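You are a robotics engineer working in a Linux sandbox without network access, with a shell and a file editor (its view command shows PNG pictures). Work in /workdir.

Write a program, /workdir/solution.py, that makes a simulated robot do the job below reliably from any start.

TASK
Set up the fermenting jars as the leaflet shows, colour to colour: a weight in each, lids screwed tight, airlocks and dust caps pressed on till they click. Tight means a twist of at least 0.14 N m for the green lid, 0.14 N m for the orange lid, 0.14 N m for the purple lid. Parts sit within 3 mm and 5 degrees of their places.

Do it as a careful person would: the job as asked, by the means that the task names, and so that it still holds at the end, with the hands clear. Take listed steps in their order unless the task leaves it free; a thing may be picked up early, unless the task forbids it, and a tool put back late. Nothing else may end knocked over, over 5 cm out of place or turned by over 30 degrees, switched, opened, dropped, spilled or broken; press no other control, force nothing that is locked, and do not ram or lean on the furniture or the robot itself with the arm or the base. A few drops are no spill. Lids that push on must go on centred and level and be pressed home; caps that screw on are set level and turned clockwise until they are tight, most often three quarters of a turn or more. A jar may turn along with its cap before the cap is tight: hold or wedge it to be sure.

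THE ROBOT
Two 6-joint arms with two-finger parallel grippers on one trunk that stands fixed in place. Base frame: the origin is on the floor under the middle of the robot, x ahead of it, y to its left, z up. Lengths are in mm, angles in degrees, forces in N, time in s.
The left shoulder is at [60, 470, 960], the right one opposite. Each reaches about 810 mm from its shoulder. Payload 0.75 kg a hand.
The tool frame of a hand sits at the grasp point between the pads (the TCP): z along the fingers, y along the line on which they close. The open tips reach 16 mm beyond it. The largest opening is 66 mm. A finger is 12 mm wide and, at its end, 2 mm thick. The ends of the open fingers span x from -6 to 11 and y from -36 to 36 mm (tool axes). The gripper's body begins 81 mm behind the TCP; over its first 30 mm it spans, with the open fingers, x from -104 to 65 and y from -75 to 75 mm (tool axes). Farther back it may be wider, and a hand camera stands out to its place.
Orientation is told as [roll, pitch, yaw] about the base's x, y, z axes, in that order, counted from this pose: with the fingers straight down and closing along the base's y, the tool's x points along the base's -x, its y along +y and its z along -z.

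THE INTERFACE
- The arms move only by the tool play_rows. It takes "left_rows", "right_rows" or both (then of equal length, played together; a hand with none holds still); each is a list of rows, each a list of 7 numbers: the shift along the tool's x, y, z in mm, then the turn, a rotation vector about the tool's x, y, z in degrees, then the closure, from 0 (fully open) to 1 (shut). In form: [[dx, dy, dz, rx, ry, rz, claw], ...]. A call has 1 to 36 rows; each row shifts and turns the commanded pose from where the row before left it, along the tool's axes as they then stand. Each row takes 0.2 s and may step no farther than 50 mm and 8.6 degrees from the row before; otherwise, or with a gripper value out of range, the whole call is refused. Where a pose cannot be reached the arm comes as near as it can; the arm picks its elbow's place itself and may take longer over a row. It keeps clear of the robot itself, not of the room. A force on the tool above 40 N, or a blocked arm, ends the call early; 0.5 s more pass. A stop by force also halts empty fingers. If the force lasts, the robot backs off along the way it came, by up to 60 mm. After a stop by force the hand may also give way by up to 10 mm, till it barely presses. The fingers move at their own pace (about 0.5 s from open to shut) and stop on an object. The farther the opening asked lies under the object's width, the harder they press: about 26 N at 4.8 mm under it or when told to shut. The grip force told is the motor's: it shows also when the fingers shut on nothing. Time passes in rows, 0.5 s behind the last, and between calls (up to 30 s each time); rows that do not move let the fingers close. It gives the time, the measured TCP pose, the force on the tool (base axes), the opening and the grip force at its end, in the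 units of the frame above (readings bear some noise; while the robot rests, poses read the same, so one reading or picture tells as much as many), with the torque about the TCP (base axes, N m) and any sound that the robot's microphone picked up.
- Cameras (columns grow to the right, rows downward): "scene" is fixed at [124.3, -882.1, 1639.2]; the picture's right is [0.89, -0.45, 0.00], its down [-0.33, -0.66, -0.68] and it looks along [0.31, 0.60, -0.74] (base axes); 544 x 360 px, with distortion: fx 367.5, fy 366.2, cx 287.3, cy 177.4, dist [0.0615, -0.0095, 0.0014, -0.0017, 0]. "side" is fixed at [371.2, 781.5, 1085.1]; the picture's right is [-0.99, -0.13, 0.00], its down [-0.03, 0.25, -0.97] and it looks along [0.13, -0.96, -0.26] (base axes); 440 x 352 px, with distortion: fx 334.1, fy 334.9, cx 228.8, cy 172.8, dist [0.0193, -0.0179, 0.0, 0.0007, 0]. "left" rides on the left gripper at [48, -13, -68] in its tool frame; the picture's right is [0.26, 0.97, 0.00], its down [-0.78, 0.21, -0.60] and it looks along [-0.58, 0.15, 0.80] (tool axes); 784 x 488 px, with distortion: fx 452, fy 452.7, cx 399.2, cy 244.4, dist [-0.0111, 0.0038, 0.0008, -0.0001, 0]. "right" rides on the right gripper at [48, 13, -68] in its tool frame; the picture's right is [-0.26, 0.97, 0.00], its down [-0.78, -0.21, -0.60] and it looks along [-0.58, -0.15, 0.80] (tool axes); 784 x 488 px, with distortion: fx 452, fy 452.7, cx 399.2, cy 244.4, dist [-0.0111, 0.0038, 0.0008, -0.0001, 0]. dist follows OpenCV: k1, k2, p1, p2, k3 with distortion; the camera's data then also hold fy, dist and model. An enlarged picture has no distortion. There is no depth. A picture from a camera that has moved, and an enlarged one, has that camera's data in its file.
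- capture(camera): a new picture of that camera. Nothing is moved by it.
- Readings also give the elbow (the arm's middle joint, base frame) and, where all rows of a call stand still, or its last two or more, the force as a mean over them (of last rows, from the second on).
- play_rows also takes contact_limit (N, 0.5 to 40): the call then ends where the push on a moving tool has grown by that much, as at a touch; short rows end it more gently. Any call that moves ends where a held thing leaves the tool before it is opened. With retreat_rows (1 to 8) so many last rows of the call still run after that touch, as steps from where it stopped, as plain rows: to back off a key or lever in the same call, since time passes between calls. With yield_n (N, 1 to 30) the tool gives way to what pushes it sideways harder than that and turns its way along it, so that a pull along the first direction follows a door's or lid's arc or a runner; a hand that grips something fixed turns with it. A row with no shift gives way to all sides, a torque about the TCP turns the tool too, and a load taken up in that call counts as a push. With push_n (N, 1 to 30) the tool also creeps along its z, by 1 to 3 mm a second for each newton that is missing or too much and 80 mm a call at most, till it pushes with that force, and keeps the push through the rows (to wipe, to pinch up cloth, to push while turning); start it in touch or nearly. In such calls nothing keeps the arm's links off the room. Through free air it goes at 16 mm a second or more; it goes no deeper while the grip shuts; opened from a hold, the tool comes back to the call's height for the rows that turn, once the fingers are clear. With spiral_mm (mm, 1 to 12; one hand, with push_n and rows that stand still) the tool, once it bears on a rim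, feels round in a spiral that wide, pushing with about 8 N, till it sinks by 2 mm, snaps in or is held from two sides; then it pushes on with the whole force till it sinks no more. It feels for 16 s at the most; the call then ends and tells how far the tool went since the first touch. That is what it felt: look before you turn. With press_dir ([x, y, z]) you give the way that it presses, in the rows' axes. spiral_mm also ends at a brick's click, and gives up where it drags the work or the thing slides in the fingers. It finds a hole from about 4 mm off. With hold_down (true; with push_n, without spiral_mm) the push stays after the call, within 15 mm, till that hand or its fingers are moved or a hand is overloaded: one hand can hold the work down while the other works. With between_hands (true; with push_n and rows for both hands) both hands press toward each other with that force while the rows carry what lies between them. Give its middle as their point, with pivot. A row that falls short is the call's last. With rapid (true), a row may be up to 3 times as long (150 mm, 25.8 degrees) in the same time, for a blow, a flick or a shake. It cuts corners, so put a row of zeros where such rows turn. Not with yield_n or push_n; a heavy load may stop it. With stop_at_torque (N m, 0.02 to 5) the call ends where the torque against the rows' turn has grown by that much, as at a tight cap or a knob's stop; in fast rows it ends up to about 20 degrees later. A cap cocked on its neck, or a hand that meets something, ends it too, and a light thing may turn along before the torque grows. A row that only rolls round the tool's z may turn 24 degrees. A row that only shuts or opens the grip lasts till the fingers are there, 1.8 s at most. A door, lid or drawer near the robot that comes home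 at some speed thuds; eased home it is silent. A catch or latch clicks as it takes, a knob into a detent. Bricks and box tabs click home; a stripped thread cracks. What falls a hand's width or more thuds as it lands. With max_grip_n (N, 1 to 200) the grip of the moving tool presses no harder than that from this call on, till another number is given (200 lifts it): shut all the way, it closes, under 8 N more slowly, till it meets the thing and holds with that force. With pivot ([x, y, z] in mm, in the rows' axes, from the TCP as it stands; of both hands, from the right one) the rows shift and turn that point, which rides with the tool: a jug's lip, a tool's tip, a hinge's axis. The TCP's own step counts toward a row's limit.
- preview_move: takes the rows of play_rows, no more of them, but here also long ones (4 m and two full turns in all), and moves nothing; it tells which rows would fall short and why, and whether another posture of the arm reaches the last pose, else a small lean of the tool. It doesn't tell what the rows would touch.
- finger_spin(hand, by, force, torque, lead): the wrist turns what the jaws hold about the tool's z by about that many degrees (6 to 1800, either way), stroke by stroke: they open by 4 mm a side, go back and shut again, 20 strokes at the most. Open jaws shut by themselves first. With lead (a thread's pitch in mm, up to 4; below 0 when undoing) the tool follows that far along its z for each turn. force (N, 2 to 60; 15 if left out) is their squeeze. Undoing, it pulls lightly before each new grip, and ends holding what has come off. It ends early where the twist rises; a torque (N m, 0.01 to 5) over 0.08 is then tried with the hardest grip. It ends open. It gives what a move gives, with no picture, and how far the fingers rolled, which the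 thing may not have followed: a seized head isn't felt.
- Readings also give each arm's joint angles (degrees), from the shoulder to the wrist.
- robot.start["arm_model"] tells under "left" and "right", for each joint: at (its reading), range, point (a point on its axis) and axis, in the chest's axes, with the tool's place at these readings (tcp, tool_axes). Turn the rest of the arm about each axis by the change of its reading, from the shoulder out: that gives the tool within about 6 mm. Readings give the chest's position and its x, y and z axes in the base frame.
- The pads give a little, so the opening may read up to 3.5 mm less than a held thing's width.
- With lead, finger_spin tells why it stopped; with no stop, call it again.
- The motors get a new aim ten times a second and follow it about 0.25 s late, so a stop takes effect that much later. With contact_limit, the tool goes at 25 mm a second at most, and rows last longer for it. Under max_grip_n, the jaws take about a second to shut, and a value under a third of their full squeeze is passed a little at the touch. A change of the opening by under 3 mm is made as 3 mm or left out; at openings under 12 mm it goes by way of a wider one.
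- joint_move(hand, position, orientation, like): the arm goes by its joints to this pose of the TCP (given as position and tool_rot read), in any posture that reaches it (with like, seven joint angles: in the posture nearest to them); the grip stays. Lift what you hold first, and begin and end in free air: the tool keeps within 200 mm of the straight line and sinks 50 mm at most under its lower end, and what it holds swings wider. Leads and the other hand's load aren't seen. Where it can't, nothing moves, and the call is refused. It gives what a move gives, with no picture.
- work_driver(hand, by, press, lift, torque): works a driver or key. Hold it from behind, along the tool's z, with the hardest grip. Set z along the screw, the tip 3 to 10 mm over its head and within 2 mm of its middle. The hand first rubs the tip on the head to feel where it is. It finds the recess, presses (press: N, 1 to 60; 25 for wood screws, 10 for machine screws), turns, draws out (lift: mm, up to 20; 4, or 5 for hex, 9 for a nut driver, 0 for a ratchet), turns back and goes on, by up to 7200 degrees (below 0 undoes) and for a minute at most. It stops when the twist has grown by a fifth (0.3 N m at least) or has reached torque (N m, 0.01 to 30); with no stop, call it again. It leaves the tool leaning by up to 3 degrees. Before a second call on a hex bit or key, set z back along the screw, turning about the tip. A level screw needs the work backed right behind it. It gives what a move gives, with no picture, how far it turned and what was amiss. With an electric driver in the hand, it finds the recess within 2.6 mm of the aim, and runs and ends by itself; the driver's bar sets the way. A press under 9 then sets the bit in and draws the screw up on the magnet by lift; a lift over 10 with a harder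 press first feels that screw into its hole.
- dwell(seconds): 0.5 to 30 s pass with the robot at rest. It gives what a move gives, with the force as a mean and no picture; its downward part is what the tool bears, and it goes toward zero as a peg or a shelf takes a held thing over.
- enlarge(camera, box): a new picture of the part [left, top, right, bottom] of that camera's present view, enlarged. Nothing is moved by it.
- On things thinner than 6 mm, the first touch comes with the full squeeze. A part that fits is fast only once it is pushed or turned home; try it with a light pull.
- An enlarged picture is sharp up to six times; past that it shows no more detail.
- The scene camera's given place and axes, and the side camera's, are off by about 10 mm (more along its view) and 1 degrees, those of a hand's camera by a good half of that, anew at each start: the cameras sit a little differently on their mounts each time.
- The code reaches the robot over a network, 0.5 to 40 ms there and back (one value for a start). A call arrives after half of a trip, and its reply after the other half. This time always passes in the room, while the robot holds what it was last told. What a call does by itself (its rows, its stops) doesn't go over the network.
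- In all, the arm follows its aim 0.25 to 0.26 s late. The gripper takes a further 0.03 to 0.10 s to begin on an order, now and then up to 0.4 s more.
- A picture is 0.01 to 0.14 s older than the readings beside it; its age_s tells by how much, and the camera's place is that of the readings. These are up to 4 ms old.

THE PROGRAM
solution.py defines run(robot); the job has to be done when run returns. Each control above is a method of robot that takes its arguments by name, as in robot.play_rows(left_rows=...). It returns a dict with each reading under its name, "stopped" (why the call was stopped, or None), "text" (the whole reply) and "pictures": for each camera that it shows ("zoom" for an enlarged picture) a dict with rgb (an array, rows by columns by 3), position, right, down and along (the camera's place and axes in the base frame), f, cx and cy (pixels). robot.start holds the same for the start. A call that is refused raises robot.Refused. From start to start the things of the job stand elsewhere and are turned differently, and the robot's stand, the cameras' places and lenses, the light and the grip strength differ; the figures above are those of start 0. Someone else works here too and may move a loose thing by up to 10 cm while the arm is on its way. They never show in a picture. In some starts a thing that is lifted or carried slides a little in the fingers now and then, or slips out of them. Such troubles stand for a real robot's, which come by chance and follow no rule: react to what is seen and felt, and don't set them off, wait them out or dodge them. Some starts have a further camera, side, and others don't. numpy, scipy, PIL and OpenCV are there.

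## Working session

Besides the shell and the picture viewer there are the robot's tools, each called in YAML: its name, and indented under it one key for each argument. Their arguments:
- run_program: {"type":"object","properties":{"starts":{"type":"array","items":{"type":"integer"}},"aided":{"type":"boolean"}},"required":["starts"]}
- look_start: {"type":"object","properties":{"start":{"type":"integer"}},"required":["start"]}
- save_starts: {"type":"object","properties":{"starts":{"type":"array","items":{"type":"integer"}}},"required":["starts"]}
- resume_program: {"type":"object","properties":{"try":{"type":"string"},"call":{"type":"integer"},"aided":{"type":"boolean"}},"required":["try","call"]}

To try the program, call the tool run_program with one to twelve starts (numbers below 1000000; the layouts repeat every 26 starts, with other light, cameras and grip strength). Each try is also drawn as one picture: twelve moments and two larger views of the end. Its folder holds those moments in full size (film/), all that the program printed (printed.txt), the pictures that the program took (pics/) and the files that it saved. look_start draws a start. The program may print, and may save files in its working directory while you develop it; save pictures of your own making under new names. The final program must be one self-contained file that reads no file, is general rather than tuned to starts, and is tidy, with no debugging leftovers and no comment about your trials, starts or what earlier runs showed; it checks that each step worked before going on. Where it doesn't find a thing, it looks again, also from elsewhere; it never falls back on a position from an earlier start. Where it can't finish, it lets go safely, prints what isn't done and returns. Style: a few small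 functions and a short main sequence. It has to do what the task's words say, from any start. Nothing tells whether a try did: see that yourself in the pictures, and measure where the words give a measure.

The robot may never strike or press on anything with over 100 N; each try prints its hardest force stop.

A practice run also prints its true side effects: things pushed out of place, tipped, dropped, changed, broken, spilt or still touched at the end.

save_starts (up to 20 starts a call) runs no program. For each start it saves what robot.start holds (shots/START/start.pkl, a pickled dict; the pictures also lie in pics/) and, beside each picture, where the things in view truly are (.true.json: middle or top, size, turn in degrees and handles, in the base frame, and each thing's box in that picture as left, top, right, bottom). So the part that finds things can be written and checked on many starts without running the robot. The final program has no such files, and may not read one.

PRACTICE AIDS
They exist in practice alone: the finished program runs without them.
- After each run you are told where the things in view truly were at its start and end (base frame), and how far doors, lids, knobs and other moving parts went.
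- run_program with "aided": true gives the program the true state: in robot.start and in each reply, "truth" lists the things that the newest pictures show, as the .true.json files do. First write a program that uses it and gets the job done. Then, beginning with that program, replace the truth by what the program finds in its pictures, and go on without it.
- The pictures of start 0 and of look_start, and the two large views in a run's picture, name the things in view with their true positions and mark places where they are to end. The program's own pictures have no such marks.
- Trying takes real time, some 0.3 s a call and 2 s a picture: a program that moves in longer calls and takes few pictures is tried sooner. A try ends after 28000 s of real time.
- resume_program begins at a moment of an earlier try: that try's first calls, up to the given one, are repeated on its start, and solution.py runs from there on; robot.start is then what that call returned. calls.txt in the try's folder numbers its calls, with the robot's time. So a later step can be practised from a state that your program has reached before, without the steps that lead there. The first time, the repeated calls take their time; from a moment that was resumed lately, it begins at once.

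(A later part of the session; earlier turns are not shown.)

View /workdir/tmp/left_046_start268.png

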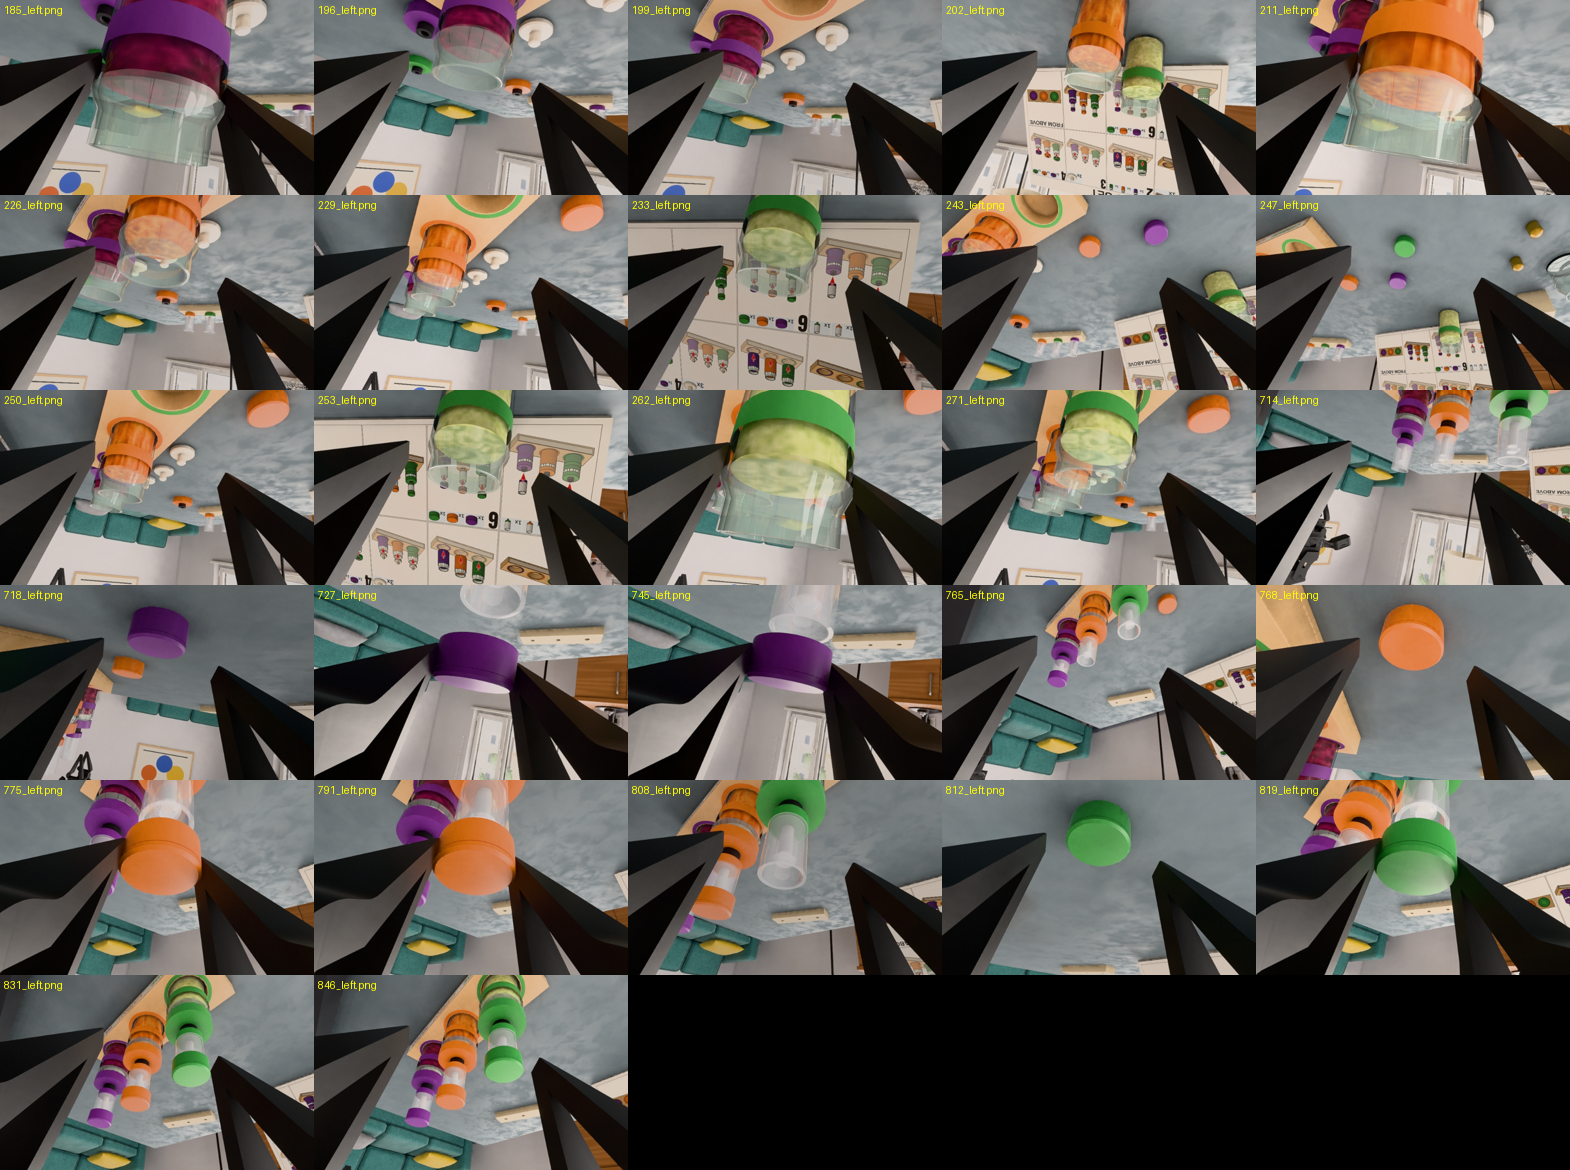

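View /workdir/tmp/left_046_start240.png

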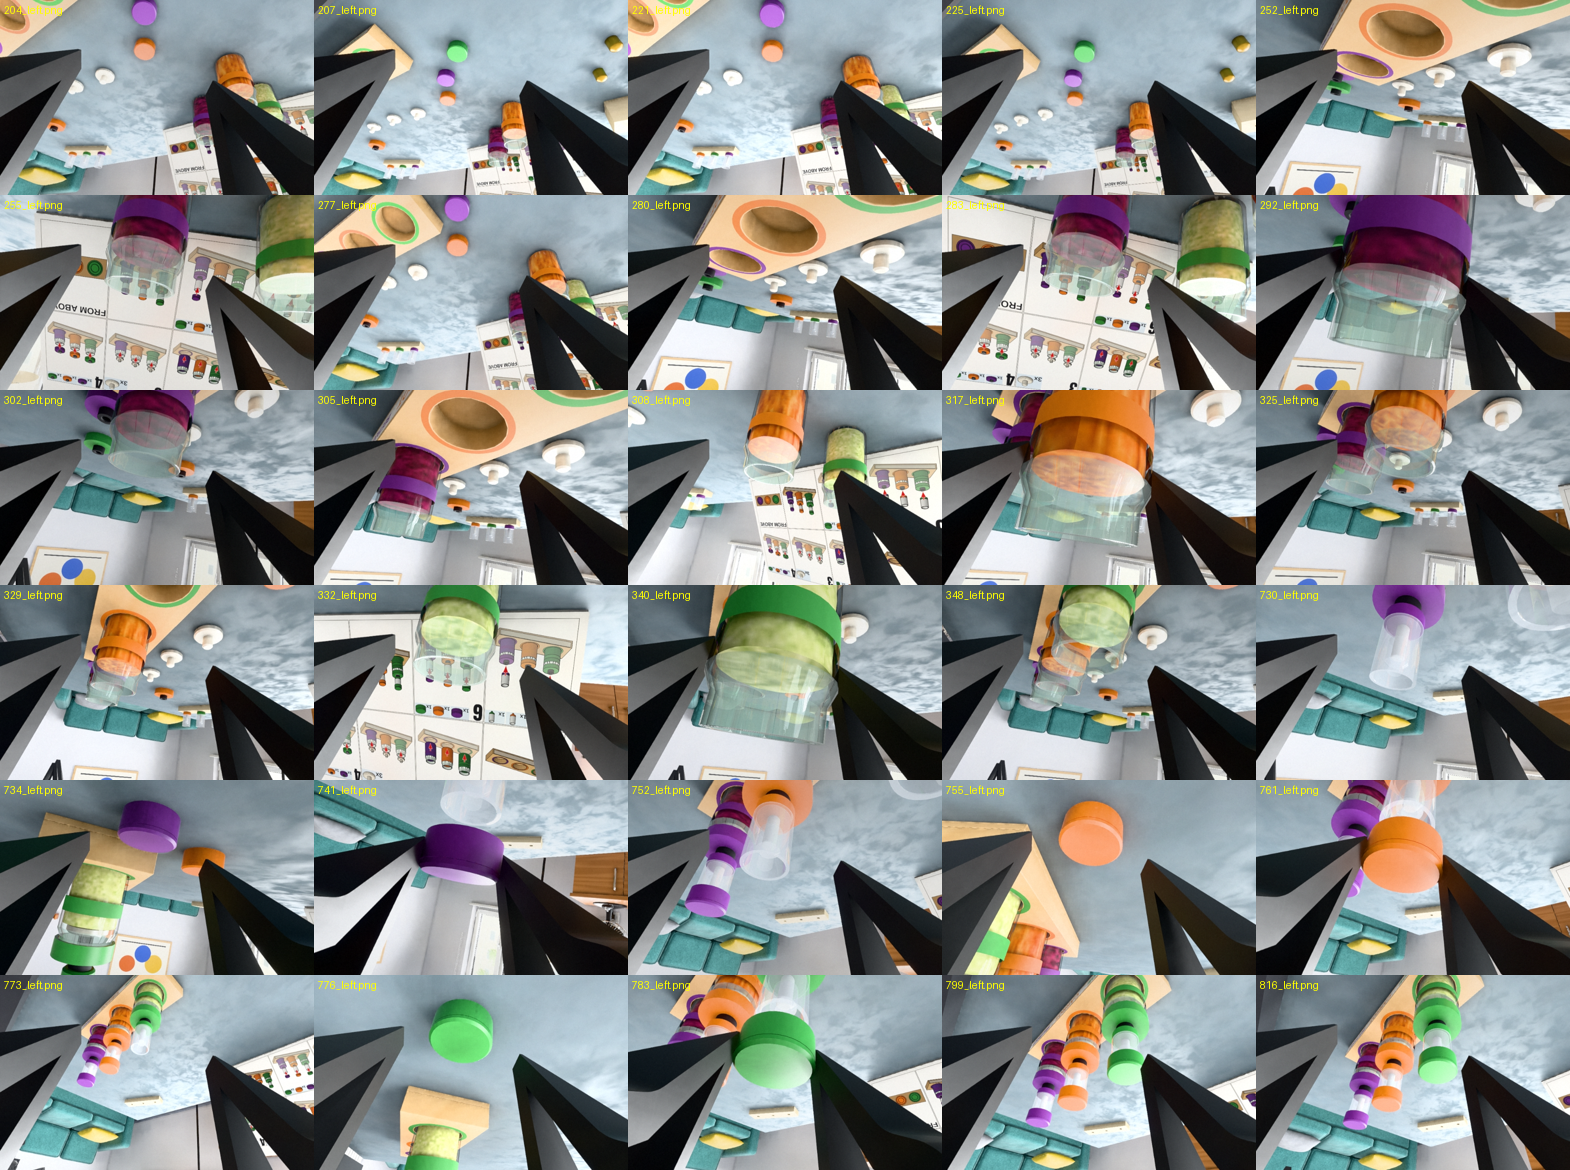

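```bash
cd /workdir && for s in 268 230 231 232 233 234 235 236 237 238 239 240; do echo -n "$s: "; ls -d runs/*_start$s | tr '\n' ' '; echo; done; cmp solution.py runs/046_start240/solution.py && echo "solution.py is the version last run"; grep -n "^TIGHT\|^SNUG\|TIGHT *=\|TIGHT," solution.py
```

```text
268: runs/045_start268 runs/046_start268 
230: runs/046_start230 
231: runs/046_start231 
232: runs/046_start232 
233: runs/046_start233 
234: runs/046_start234 
235: runs/046_start235 
236: runs/046_start236 
237: runs/046_start237 
238: runs/046_start238 
239: runs/046_start239 
240: runs/046_start240 
solution.py is the version last run
1212:SNUG = 0.2    # N m as read, with the wrist's friction: a lid that resists so much may be at its stop
1213:TIGHT = 0.2   # N m net of that friction: the twist asked for and a margin
```

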